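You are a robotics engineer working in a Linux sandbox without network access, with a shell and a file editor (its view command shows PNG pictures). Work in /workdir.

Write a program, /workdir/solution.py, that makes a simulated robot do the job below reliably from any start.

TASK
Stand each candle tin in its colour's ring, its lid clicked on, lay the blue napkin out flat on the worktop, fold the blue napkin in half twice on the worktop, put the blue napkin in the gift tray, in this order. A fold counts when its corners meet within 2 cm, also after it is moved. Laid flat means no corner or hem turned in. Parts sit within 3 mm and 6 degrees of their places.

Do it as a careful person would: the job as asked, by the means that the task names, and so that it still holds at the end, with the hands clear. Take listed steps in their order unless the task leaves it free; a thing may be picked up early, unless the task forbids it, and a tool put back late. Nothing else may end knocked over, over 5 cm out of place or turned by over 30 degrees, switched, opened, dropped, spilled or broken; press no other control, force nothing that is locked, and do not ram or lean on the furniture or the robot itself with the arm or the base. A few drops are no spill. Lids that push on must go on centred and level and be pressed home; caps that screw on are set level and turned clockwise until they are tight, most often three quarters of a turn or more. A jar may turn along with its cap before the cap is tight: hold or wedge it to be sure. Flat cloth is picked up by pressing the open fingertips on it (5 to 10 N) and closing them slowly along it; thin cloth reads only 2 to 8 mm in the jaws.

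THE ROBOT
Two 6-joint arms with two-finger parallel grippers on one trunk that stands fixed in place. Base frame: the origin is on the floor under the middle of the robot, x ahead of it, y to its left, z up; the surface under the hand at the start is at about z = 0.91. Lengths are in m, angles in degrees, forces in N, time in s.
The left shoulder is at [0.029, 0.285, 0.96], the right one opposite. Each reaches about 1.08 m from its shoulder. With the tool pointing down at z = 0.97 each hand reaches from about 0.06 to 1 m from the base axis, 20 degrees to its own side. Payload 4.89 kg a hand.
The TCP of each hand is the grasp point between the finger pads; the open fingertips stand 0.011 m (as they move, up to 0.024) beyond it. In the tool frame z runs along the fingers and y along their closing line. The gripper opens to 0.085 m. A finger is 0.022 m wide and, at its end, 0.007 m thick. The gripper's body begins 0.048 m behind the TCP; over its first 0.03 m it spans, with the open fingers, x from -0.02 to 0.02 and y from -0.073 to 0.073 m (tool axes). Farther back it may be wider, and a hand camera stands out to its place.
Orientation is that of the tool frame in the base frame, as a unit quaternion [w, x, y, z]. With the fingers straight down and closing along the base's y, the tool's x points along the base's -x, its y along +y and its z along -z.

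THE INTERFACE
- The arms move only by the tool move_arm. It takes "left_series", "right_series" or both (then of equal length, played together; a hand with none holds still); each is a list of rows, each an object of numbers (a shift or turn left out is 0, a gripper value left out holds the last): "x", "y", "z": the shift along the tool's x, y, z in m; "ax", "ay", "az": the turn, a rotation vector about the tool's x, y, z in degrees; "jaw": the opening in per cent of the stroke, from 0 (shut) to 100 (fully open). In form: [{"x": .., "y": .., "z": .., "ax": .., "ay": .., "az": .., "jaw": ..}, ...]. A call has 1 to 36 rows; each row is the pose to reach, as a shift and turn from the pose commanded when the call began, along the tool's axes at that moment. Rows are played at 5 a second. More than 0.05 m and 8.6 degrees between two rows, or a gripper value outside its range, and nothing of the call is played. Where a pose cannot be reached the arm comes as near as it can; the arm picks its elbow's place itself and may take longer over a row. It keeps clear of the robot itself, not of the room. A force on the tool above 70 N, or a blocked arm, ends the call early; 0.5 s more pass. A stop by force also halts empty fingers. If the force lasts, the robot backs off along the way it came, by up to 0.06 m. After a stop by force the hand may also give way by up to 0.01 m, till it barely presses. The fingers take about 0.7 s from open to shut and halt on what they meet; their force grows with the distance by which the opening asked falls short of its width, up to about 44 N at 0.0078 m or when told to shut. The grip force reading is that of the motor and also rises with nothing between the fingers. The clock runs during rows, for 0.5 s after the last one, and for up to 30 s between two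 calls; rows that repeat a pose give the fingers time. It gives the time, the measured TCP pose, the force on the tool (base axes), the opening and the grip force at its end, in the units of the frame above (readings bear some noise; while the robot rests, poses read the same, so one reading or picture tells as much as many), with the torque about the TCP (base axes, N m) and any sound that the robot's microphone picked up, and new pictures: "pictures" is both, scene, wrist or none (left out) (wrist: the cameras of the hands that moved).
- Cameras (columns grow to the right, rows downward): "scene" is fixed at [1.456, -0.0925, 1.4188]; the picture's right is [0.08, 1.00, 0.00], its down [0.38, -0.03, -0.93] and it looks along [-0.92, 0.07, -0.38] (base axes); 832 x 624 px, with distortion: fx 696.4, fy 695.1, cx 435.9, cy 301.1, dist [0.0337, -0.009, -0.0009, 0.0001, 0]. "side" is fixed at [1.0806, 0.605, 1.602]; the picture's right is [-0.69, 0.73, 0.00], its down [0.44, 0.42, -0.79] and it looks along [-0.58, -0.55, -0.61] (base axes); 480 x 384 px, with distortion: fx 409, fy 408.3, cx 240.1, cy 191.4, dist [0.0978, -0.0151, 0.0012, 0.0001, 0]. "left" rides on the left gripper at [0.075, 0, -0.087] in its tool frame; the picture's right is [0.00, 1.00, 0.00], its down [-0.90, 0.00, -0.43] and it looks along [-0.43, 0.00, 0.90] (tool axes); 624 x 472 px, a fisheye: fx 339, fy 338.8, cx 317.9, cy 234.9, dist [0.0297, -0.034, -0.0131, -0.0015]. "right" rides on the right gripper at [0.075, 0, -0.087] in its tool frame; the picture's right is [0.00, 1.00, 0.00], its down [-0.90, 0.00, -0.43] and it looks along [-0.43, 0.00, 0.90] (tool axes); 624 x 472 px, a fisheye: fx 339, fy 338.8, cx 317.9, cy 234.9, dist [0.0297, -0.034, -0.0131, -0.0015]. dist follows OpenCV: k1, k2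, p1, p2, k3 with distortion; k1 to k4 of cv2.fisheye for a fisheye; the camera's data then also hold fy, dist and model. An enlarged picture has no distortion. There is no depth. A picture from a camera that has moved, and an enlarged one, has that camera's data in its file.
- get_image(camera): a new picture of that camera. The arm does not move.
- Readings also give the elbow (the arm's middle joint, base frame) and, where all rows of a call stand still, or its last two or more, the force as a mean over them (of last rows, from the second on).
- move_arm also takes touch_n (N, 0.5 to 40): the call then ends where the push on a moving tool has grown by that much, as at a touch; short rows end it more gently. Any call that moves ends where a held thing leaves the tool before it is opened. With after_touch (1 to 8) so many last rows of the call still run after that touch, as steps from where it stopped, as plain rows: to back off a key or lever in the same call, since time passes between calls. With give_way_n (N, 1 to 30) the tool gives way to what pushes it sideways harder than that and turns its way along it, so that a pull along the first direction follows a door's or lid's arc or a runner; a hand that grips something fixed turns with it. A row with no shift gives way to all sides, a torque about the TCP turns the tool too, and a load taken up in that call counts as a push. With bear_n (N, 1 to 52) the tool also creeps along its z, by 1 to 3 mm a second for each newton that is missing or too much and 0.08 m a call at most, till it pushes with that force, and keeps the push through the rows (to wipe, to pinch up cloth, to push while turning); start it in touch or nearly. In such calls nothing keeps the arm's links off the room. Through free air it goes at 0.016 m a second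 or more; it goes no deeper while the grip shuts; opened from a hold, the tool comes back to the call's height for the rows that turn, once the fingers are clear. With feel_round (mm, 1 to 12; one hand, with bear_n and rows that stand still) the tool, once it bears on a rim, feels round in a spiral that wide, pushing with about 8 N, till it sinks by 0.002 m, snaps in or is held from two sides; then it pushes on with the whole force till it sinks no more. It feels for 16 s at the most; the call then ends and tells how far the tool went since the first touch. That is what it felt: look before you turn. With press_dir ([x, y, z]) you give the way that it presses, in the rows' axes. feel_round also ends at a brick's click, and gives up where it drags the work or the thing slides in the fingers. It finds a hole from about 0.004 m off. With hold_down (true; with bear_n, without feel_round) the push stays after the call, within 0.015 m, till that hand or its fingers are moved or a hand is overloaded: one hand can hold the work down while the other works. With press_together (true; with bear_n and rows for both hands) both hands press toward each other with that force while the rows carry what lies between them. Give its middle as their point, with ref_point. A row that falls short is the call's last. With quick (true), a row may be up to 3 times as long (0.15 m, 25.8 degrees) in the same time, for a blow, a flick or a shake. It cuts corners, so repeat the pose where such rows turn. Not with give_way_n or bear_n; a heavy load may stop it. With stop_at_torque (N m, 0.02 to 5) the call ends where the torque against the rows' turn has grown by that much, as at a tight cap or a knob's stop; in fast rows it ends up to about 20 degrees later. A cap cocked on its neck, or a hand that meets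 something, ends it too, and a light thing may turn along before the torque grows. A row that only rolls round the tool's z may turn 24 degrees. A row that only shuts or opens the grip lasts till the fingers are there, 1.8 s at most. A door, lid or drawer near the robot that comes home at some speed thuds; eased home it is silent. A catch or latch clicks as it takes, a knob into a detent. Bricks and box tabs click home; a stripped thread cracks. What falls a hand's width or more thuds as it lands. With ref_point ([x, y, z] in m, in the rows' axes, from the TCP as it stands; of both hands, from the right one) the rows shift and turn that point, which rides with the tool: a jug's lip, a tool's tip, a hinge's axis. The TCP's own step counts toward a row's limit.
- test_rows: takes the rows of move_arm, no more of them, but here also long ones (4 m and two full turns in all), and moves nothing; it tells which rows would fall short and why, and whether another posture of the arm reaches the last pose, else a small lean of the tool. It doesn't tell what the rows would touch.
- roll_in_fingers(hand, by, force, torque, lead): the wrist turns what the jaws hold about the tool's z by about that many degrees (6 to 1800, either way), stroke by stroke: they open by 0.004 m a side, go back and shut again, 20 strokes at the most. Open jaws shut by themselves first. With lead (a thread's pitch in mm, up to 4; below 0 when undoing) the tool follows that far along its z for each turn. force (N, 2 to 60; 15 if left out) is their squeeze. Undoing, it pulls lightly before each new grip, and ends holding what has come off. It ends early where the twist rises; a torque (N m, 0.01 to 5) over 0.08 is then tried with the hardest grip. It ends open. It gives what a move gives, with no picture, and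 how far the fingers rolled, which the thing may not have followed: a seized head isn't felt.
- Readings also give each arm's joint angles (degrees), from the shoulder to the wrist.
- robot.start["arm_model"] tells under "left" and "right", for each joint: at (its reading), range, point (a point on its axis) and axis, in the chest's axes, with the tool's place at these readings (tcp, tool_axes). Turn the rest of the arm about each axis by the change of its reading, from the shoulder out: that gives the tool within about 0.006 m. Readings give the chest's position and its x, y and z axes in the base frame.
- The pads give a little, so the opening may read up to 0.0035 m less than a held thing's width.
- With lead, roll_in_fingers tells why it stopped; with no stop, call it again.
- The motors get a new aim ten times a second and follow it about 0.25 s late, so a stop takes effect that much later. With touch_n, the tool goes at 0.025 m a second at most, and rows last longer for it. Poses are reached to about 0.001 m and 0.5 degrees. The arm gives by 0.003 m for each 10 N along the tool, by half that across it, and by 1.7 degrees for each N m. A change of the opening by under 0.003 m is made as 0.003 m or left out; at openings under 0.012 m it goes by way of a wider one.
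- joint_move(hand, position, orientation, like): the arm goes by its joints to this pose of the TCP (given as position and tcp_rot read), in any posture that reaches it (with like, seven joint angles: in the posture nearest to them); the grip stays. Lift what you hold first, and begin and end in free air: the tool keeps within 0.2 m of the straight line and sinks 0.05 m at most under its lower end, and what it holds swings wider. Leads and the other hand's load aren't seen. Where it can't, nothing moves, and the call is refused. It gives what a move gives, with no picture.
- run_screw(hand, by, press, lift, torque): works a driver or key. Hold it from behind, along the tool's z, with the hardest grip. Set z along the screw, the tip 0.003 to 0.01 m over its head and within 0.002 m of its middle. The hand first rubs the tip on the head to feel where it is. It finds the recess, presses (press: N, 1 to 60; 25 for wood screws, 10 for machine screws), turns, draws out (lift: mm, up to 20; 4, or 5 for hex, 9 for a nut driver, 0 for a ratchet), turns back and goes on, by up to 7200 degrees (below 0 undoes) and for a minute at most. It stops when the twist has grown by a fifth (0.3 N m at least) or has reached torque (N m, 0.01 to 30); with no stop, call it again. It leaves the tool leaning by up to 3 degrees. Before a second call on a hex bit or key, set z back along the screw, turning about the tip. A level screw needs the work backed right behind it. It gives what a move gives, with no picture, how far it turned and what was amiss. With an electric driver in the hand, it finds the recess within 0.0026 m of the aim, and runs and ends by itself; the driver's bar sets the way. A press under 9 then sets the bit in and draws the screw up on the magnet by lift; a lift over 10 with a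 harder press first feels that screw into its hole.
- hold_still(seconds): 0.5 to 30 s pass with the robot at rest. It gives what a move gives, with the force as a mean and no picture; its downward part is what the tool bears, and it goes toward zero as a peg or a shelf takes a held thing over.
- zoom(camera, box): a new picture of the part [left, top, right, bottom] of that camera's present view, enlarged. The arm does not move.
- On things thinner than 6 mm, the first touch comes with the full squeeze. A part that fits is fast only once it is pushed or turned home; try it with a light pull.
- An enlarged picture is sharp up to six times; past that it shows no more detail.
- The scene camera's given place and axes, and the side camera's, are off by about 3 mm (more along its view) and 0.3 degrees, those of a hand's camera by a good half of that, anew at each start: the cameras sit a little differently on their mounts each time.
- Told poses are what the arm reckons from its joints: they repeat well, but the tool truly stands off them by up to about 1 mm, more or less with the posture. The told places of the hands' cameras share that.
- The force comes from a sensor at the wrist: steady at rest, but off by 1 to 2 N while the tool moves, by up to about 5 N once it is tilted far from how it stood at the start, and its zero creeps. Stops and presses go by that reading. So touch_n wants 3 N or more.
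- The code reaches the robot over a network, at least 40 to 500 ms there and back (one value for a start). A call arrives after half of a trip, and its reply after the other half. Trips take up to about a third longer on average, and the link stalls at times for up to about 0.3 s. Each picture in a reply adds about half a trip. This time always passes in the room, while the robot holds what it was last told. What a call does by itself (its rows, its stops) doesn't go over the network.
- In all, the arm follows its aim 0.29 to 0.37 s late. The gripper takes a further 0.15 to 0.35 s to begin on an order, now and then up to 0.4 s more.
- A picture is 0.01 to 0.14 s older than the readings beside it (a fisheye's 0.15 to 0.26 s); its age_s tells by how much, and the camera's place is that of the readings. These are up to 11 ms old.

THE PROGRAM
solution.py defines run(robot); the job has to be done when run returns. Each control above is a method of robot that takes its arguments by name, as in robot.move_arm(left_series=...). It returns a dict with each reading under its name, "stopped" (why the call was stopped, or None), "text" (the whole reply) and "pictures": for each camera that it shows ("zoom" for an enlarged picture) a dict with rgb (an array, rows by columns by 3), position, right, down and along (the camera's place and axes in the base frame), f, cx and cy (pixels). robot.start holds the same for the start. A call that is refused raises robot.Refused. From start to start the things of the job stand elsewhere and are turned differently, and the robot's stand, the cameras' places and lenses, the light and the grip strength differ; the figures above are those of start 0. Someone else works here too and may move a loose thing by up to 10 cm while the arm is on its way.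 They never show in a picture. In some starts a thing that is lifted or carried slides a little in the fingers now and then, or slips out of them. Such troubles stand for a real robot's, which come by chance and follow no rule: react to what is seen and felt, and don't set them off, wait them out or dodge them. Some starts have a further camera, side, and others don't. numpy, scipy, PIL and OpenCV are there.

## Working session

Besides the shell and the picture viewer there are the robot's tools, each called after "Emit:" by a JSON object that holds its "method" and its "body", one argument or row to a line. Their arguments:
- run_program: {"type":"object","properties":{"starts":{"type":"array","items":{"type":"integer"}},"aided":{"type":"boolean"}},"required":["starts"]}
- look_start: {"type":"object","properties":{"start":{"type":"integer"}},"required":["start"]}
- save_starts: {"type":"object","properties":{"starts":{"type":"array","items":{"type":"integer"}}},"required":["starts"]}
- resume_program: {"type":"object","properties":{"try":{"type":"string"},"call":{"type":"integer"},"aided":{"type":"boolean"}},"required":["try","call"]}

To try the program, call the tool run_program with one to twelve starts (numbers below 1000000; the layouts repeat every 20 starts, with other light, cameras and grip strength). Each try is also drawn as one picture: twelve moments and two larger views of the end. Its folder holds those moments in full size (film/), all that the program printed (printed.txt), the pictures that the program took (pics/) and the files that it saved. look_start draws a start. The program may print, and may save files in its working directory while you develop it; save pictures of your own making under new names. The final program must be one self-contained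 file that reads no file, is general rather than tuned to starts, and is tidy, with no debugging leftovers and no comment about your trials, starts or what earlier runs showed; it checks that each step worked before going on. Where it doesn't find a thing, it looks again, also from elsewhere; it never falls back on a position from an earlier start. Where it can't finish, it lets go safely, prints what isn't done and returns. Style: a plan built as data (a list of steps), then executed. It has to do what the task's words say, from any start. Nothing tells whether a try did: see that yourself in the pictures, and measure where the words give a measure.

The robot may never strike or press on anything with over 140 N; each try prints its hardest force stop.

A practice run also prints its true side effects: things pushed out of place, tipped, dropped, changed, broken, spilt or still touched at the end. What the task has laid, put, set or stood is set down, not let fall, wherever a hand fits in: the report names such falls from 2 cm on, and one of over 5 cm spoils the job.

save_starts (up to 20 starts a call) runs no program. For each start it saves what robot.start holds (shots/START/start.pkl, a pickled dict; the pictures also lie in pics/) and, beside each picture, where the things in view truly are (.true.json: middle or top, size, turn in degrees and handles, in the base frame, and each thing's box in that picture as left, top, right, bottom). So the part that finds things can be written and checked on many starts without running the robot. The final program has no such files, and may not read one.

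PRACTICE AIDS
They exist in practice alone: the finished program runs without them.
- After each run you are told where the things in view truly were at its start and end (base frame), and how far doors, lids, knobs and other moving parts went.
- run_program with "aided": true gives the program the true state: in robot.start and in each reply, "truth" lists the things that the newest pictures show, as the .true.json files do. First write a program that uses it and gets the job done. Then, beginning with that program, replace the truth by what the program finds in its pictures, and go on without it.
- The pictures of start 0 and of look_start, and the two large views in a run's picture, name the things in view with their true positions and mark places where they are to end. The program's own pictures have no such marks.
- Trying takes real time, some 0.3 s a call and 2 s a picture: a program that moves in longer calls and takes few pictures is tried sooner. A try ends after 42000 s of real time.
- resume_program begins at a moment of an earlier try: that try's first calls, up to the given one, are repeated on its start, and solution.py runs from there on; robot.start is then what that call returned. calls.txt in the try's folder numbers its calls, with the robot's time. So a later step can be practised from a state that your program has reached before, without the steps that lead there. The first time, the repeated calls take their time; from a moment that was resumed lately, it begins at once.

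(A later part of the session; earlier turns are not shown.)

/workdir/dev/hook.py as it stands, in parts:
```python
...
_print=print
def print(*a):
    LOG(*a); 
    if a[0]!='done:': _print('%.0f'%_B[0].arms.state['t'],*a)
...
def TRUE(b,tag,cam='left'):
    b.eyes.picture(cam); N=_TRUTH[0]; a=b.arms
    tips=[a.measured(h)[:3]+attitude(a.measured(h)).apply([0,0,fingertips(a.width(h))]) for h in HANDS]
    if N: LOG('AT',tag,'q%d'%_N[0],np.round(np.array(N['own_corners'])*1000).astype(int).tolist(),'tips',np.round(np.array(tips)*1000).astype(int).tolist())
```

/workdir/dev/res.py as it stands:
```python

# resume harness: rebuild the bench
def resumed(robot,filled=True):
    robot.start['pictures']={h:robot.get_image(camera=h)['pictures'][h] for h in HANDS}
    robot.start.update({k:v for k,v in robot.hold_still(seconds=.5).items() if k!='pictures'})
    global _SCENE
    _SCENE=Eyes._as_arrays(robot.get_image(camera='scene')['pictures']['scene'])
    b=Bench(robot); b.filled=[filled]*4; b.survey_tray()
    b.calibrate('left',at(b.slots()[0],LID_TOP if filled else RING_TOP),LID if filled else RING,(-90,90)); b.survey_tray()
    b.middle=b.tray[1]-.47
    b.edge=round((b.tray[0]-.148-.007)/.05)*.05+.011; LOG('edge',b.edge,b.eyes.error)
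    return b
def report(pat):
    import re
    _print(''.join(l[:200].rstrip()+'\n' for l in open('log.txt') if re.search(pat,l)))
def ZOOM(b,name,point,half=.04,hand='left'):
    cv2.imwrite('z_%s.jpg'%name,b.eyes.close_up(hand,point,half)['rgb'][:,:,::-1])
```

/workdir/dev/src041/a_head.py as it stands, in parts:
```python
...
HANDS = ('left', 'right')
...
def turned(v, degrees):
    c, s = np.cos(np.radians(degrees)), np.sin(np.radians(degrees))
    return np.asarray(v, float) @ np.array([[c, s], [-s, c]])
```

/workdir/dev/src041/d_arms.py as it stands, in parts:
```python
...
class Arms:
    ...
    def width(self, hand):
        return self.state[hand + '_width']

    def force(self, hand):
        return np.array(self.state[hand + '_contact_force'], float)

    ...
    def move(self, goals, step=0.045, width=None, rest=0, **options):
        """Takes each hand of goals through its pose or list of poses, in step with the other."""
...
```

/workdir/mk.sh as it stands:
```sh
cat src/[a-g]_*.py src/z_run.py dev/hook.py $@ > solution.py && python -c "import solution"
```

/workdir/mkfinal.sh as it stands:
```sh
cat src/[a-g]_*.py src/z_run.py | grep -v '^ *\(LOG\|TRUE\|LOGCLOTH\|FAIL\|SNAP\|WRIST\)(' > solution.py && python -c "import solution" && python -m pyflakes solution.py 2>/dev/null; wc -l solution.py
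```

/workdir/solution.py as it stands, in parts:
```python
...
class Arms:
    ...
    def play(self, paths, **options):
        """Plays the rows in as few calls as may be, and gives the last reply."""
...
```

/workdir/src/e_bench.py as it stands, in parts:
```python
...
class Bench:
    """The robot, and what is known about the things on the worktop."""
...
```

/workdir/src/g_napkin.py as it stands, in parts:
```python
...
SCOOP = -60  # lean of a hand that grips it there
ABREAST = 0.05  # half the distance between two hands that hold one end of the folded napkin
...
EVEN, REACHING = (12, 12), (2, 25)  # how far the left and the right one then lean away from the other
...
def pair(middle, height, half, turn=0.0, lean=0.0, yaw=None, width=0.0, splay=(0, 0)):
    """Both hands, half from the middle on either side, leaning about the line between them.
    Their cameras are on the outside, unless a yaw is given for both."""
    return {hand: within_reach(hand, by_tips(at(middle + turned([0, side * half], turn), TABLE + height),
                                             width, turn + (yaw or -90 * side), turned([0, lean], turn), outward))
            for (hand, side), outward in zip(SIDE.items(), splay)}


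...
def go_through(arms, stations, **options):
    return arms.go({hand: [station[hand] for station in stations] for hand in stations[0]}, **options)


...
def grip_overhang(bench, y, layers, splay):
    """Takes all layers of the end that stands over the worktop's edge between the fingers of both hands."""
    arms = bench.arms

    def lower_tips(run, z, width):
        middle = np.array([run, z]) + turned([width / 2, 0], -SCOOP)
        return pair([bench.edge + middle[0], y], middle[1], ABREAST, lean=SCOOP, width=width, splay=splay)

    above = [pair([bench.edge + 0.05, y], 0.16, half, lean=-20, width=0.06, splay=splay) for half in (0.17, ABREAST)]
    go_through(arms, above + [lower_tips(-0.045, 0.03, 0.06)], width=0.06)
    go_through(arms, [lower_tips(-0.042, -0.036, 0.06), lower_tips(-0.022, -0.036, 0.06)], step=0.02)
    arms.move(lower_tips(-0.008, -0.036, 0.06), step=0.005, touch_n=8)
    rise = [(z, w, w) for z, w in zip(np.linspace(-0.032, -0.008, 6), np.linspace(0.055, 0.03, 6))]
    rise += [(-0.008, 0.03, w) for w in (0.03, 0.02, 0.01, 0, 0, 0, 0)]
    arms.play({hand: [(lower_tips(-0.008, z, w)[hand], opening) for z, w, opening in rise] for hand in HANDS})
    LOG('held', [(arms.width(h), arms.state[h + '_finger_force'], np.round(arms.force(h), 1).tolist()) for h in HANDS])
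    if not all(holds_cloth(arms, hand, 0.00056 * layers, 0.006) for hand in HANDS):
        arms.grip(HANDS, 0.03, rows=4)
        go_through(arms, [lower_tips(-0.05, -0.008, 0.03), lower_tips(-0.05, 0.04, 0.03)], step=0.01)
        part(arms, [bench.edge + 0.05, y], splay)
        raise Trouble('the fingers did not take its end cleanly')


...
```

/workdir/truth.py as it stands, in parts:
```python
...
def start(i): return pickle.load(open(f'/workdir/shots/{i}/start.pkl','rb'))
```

```bash
cd /workdir && cat > dev/r4.py <<'EOF'
def run(robot):
    robot.start['pictures']={h:robot.get_image(camera=h)['pictures'][h] for h in HANDS}
    robot.start.update({k:v for k,v in robot.hold_still(seconds=.5).items() if k!='pictures'})
    global _SCENE
    b=bench=Bench(robot); arms=b.arms; b.edge=.512; splay=REACHING; y=.027
    def lower_tips(run, z, width):
        middle = np.array([run, z]) + turned([width / 2, 0], -SCOOP)
        return pair([bench.edge + middle[0], y], middle[1], ABREAST, lean=SCOOP, width=width, splay=splay)
    _print([np.round(arms.aim[h]-lower_tips(-.008,-.008,.03)[h],4) for h in HANDS])
    for h in HANDS: arms.aim[h]=lower_tips(-.008,-.008,.03)[h]
    for k in range(1,4):
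        r=arms.move(lower_tips(-.008,-.008+.003*k,.03),width=0.0,rest=2)
        _print(r['t'],r['stopped'],[(arms.width(h), arms.state[h + '_finger_force'], np.round(arms.force(h), 1).tolist()) for h in HANDS])
        TRUE(b,'g','right')
    report('AT')
EOF
./mk.sh dev/res.py dev/r4.py; grep -h "held" runs/04[2-5]_*/log.txt | python -c "
import sys,re
n=0
for l in sys.stdin:
    if 'AT' in l: continue
    v=eval(l.split('held',1)[1]); n+=1
    if any(f<28 for w,f,_ in v): print(l.strip())
print(n)"
```

```text
316 held [(0.0024, 40.5, [0.1, 1.5, -0.6]), (0.0036, 10.9, [-4.9, -2.2, 0.5])]
322 held [(0.0024, 40.0, [-0.1, -0.1, -0.5]), (0.0032, 9.5, [1.6, -0.9, 1.0])]
327 held [(0.0024, 39.9, [-0.1, -0.2, -0.7]), (0.0032, 10.8, [2.2, -0.8, 1.3])]
104 held [(0.002, 25.2, [0.8, -0.5, -0.3]), (0.002, 31.5, [0.5, 0.6, -0.1])]
107 held [(0.002, 25.6, [0.5, -3.3, 0.2]), (0.002, 32.3, [-0.2, 2.6, 0.0])]
112 held [(0.002, 25.2, [-3.4, -0.9, 0.1]), (0.002, 31.2, [5.4, -0.1, 0.0])]
116 held [(0.002, 25.8, [0.0, -0.7, 1.2]), (0.002, 31.7, [2.2, -1.2, -0.3])]
186 held [(0.002, 33.9, [1.8, -1.2, -0.8]), (0.0077, 23.9, [0.0, 3.1, -1.1])]
192 held [(0.002, 33.5, [1.3, -1.3, -0.4]), (0.0077, 22.5, [0.7, 1.7, -0.9])]
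197 held [(0.002, 33.9, [1.3, -2.1, 0.1]), (0.0077, 23.3, [0.2, 1.6, -0.8])]
186 held [(0.0031, 30.6, [1.7, 2.8, -1.5]), (0.0039, 11.2, [0.4, 1.6, 4.5])]
192 held [(0.0031, 30.5, [0.9, 2.5, -1.2]), (0.0031, 10.4, [-0.9, 1.4, 0.7])]
197 held [(0.0029, 30.5, [1.2, 1.7, -1.0]), (0.0036, 11.0, [-0.2, 0.9, 1.8])]
59 held [(0.0021, 28.0, [-0.1, -1.0, -0.4]), (0.0021, 24.3, [0.0, -0.5, -0.3])]
64 held [(0.0021, 27.6, [-0.3, -1.1, -0.7]), (0.0021, 24.7, [-0.3, 0.2, -0.2])]
67 held [(0.0021, 27.9, [-0.7, -3.3, -0.3]), (0.0021, 24.5, [-0.4, 1.9, -0.2])]
72 held [(0.0021, 28.3, [0.1, -0.4, 0.4]), (0.0021, 25.1, [0.5, 0.1, 0.1])]
110 held [(0.0021, 25.3, [0.3, -0.3, 0.0]), (0.0021, 26.1, [0.1, 0.0, -0.1])]
115 held [(0.0021, 25.8, [-1.0, -1.0, -1.2]), (0.0021, 25.9, [-0.6, 0.1, -0.3])]
116 held [(0.0021, 25.7, [-0.6, -3.1, -0.1]), (0.0021, 25.9, [-0.2, 2.5, -0.2])]
121 held [(0.0021, 25.6, [0.9, -0.3, -0.2]), (0.0021, 26.2, [0.9, -0.2, -0.1])]
155 held [(0.0021, 24.8, [0.0, -0.7, 0.6]), (0.0021, 24.1, [0.2, -0.3, -0.4])]
158 held [(0.0021, 25.1, [0.3, -2.4, -0.5]), (0.0021, 24.0, [0.2, 1.7, 0.1])]
163 held [(0.0021, 25.6, [-5.2, -0.2, -1.5]), (0.0021, 24.2, [5.4, -1.1, -0.4])]
168 held [(0.0021, 24.9, [-0.2, -0.3, -0.2]), (0.0021, 23.8, [1.3, -0.5, 0.8])]
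64 held [(0.0061, 5.6, [0.3, -0.8, -0.3]), (0.0021, 28.8, [0.2, 0.4, -0.1])]
241 held [(0.0029, 28.7, [-2.4, -3.4, 0.9]), (0.004, 10.7, [-3.6, 0.5, 2.7])]
247 held [(0.0029, 28.7, [-3.1, -3.2, 0.6]), (0.0032, 9.0, [-2.6, 0.3, -1.1])]
251 held [(0.0029, 28.4, [-1.7, -1.9, 0.2]), (0.0036, 9.6, [-1.6, 0.2, 0.1])]
234 held [(0.0027, 36.7, [0.1, -0.6, -2.9]), (0.0088, 4.8, [-7.9, 0.8, -1.2])]
280 held [(0.0027, 36.7, [0.0, 0.0, -2.6]), (0.0088, 4.7, [-7.3, 1.4, -1.4])]
118 held [(0.0022, 30.6, [1.5, 0.5, 0.0]), (0.0022, 27.9, [0.8, 0.1, -0.2])]
156 held [(0.0022, 28.9, [0.7, -0.4, -0.7]), (0.0022, 25.7, [0.0, 0.1, 0.7])]
160 held [(0.0022, 29.0, [-0.7, -2.2, -0.2]), (0.0022, 26.1, [0.1, 2.7, -0.3])]
164 held [(0.0022, 28.7, [0.2, 0.9, 0.1]), (0.0022, 26.0, [0.0, -0.3, -0.2])]
169 held [(0.0022, 29.1, [-0.8, 0.9, -0.9]), (0.0022, 26.5, [-0.8, -1.7, -1.2])]
196 held [(0.0022, 30.0, [-0.5, 1.5, 0.7]), (0.0025, 7.5, [1.8, 1.1, 2.4])]
201 held [(0.0022, 30.6, [0.5, 0.5, 0.1]), (0.0025, 7.4, [1.5, 0.3, 0.8])]
206 held [(0.0022, 31.4, [0.7, 0.5, -0.3]), (0.0025, 7.0, [0.7, 0.7, 0.5])]
214 held [(0.0022, 30.3, [-1.8, 1.4, -0.8]), (0.0025, 7.0, [1.4, 1.6, 1.4])]
179 held [(0.002, 39.9, [-1.0, 1.2, -2.0]), (0.0028, 6.3, [1.5, -1.7, 0.5])]
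184 held [(0.002, 39.3, [-0.5, 0.2, 0.3]), (0.0024, 5.7, [0.4, -0.5, 0.6])]
191 held [(0.002, 39.6, [-0.1, 0.0, 1.1]), (0.0024, 4.8, [-0.4, -0.4, 1.7])]
200 held [(0.002, 39.8, [-0.1, 1.3, -1.7]), (0.0024, 5.0, [2.2, -1.8, 0.1])]
236 held [(0.0029, 33.6, [0.4, -0.6, -0.7]), (0.0072, 4.2, [-3.4, -1.6, -1.1])]
59 held [(0.002, 27.8, [0.0, -0.4, -0.1]), (0.0029, 27.8, [-0.1, -0.1, -0.2])]
63 held [(0.002, 27.7, [-0.7, -1.1, -1.6]), (0.0024, 28.0, [-0.9, 0.8, 0.7])]
67 held [(0.002, 28.1, [-0.4, -2.5, -1.2]), (0.0024, 27.2, [-1.1, 2.2, 0.8])]
72 held [(0.002, 28.1, [0.6, 0.2, -0.2]), (0.0024, 27.6, [-0.6, 0.1, 0.0])]
106 held [(0.002, 27.8, [0.2, -0.2, -0.4]), (0.002, 27.3, [-0.6, 0.5, 0.4])]
109 held [(0.002, 27.8, [0.2, -1.1, -0.5]), (0.002, 28.0, [-0.7, 1.4, -0.3])]
114 held [(0.002, 27.6, [-1.8, 0.2, -1.7]), (0.002, 27.3, [1.6, -0.6, 0.3])]
150 held [(0.0024, 9.0, [-2.1, -1.6, -1.8]), (0.0024, 9.0, [-0.9, 1.3, 1.2])]
155 held [(0.0024, 8.3, [-0.6, -0.6, -1.2]), (0.0024, 8.4, [0.0, -0.2, 0.3])]
160 held [(0.0024, 8.0, [0.3, 1.1, 1.1]), (0.0024, 9.0, [-0.1, -0.2, -0.8])]
168 held [(0.0024, 8.5, [-1.8, -1.4, -2.7]), (0.0024, 9.3, [-1.0, 1.0, 0.9])]
202 held [(0.0033, 7.8, [-1.3, -1.6, -2.9]), (0.0044, 9.1, [-5.8, 2.3, 0.7])]
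208 held [(0.0033, 8.4, [-1.5, -1.9, -2.7]), (0.0029, 27.3, [-1.1, 1.8, 0.9])]
212 held [(0.0033, 8.2, [-0.6, -1.6, -2.3]), (0.0029, 27.9, [0.6, 0.8, 2.7])]
224 held [(0.0024, 12.7, [0.8, -1.1, 1.2]), (0.0019, 40.6, [0.5, -0.1, 3.0])]
228 held [(0.0024, 12.4, [-0.2, 0.0, 0.7]), (0.0019, 41.0, [1.1, 0.4, 1.2])]
234 held [(0.0024, 12.7, [-0.2, -0.2, -1.6]), (0.0019, 40.5, [-0.8, 1.6, -0.7])]
243 held [(0.0024, 12.9, [1.4, -0.6, 1.6]), (0.0019, 40.9, [2.7, -0.2, 2.6])]
283 held [(0.0032, 10.1, [0.8, -0.8, 1.3]), (0.004, 13.8, [-6.1, 0.8, 1.8])]
289 held [(0.0032, 9.9, [0.8, -2.2, 1.0]), (0.0032, 11.7, [1.6, 2.1, 2.2])]
294 held [(0.0032, 9.8, [0.5, -1.5, 0.8]), (0.0032, 10.8, [1.7, 3.2, 1.6])]
224 held [(0.0027, 31.8, [-1.9, 1.3, -0.8]), (0.0041, 9.7, [-4.4, -0.4, -3.9])]
229 held [(0.0027, 31.7, [-2.0, 0.7, -1.2]), (0.0032, 7.7, [-0.3, 0.5, -2.8])]
234 held [(0.0027, 31.3, [-1.0, 0.6, -0.5]), (0.0032, 7.5, [-0.5, 0.8, -2.0])]
63 held [(0.002, 34.4, [-0.3, 0.1, 0.0]), (0.0, 24.3, [0.3, 0.4, -0.1])]
266 held [(0.002, 35.0, [-0.5, -0.5, -1.4]), (0.0024, 7.2, [1.3, -2.6, 4.2])]
271 held [(0.002, 34.9, [-0.2, 0.0, -0.3]), (0.0024, 6.7, [0.8, 0.3, 1.2])]
277 held [(0.002, 34.6, [-1.1, 0.1, -0.1]), (0.0024, 6.8, [-0.5, 1.9, -0.3])]
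287 held [(0.002, 34.9, [-1.0, -0.3, -1.4]), (0.0024, 6.6, [1.0, -2.5, 3.2])]
412
```

Emit:
{"method": "resume_program", "body": {
  "try": "045_start501",
  "call": 94,
  "aided": true
}}

```text
start 501: the program ran to its end; ended at 243 s after 9 calls; force stops 0; side effects: gf napkin is still touched; picture: runs/048_start501/film.png
truly, at the start (base frame, m): candle tin middle [0.621, -0.212, 0.927], turned 77.0 degrees; candle tin middle [0.581, -0.293, 0.927], turned 34.0 degrees; candle tin middle [0.832, -0.077, 0.927], turned 98.0 degrees; candle tin middle [0.669, -0.129, 0.927], turned 7.0 degrees; tin lid middle [0.572, -0.41, 0.916], turned -17.0 degrees; tin lid middle [0.571, -0.492, 0.916], turned 94.0 degrees; tin lid middle [0.702, -0.411, 0.916], turned -97.0 degrees; tin lid middle [0.729, -0.494, 0.916], turned 25.0 degrees; blue napkin middle [0.651, 0.013, 0.926], its own corners [[0.681, 0.071, 0.911], [0.717, -0.03, 0.911], [0.608, -0.084, 0.914], [0.569, 0.126, 0.911]], 29% lying open; worktop top [0.9, 0.12, 0.91], turned -90.0 degrees; gift tray top [0.655, 0.364, 0.914], turned -90.0 degrees; gift tray middle [0.655, 0.44, 0.922], turned -90.0 degrees; scallop shell middle [0.826, 0.316, 0.919], turned -134.0 degrees; whelk shell middle [0.811, 0.372, 0.923], turned 64.0 degrees
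truly, at the end (base frame, m): candle tin middle [0.621, -0.212, 0.927], turned 77.0 degrees; candle tin middle [0.581, -0.293, 0.927], turned 34.0 degrees; candle tin middle [0.844, -0.079, 0.927], turned 91.0 degrees; candle tin middle [0.669, -0.129, 0.927], turned 7.0 degrees; tin lid middle [0.572, -0.41, 0.916], turned -17.0 degrees; tin lid middle [0.571, -0.492, 0.916], turned 94.0 degrees; tin lid middle [0.702, -0.411, 0.916], turned -97.0 degrees; tin lid middle [0.729, -0.494, 0.916], turned 25.0 degrees; blue napkin middle [0.568, 0.024, 0.916], its own corners [[0.503, -0.044, 0.929], [0.504, -0.043, 0.93], [0.501, -0.043, 0.931], [0.507, -0.043, 0.927]], 25% lying open; worktop top [0.9, 0.12, 0.91], turned -90.0 degrees; gift tray top [0.655, 0.364, 0.914], turned -90.0 degrees; top linen drawer unit drawer middle [0.742, -0.255, 0.776], slid to -0.0 (shut 0.0, open 0.475); gift tray middle [0.655, 0.44, 0.922], turned -90.0 degrees; scallop shell middle [0.826, 0.316, 0.919], turned -134.0 degrees; whelk shell middle [0.811, 0.372, 0.923], turned 64.0 degrees
truly, parts that move: top linen drawer unit drawer slides from 0 (shut) to 475 (open) mm: -0 at the start, -0 to -0 on the way, -0 at the end; second linen drawer unit drawer slides from 0 (shut) to 475 (open) mm: 0 at the start, 0 to 0 on the way, 0 at the end
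[array([-2.000e-04, -6.000e-04, -4.000e-04,  2.186e-01,  2.300e-01,
       -9.980e-02]), array([-2.500e-03,  4.000e-04, -2.100e-03,  2.504e-01,  1.261e-01,
        4.884e-01])]
238.1 None [(0.0027, 36.5, [-0.2, 0.1, -2.6]), (0.0027, 36.8, [2.4, 1.3, 1.4])]
240.1 None [(0.0027, 36.8, [-0.1, -0.8, -3.0]), (0.0027, 36.7, [2.4, 1.8, -0.8])]
242.2 None [(0.0027, 36.8, [0.1, -0.1, -3.3]), (0.0027, 37.1, [2.2, 1.5, -1.2])]
238 AT g q1 [[503, -44, 924], [504, -43, 925], [501, -43, 926], [507, -43, 922]] tips [[512, 77, 917], [513, -22, 918]]
240 AT g q2 [[503, -44, 926], [504, -43, 927], [501, -43, 928], [507, -43, 924]] tips [[513, 77, 920], [513, -22, 920]]
242 AT g q3 [[503, -44, 929], [504, -43, 930], [501, -43, 931], [507, -43, 927]] tips [[512, 77, 923], [513, -22, 923]]
```

```bash
cd /workdir && python - <<'EOF'
import re
p='src/g_napkin.py'; s=open(p).read()
s=s.replace("""    rise += [(-0.008, 0.03, w) for w in (0.03, 0.02, 0.01, 0, 0, 0, 0)]
    arms.play({hand: [(lower_tips(-0.008, z, w)[hand], opening) for z, w, opening in rise] for hand in HANDS})
""","""    rise += [(-0.008, 0.03, w) for w in (0.03, 0.02, 0.01, 0, 0, 0)]
    arms.play({hand: [(lower_tips(-0.008, z, w)[hand], opening) for z, w, opening in rise] for hand in HANDS})
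    arms.move(lower_tips(-0.008, -0.004, 0.03), width=0.0, rest=3)  # frees a finger that has halted on the edge
""")
s=s.replace("""        go_through(arms, [lower_tips(-0.05, -0.008, 0.03), lower_tips(-0.05, 0.04, 0.03)], step=0.01)""","""        go_through(arms, [lower_tips(-0.05, -0.006, 0.03), lower_tips(-0.05, 0.04, 0.03)], step=0.01)""")
open(p,'w').write(s)
EOF
./mkfinal.sh; grep -n "LOG\|TRUE\|FAIL\|SNAP" solution.py; cp solution.py dev/final_049.py.txt; rm -rf dev/src049; cp -r src dev/src049; cat dev/corners.py
```

```text
1507 solution.py
import sys,ast,numpy as np
for l in sys.stdin:
    s,c=l.split(' ',1); C=np.array(ast.literal_eval(c))*1000; D=np.linalg.norm(C[:,None]-C[None],axis=-1)
    print(s,'max %.0f'%D.max(),' '.join('%d%d:%.0f'%(a,b,D[a,b]) for a in range(4) for b in range(a+1,4)))
```

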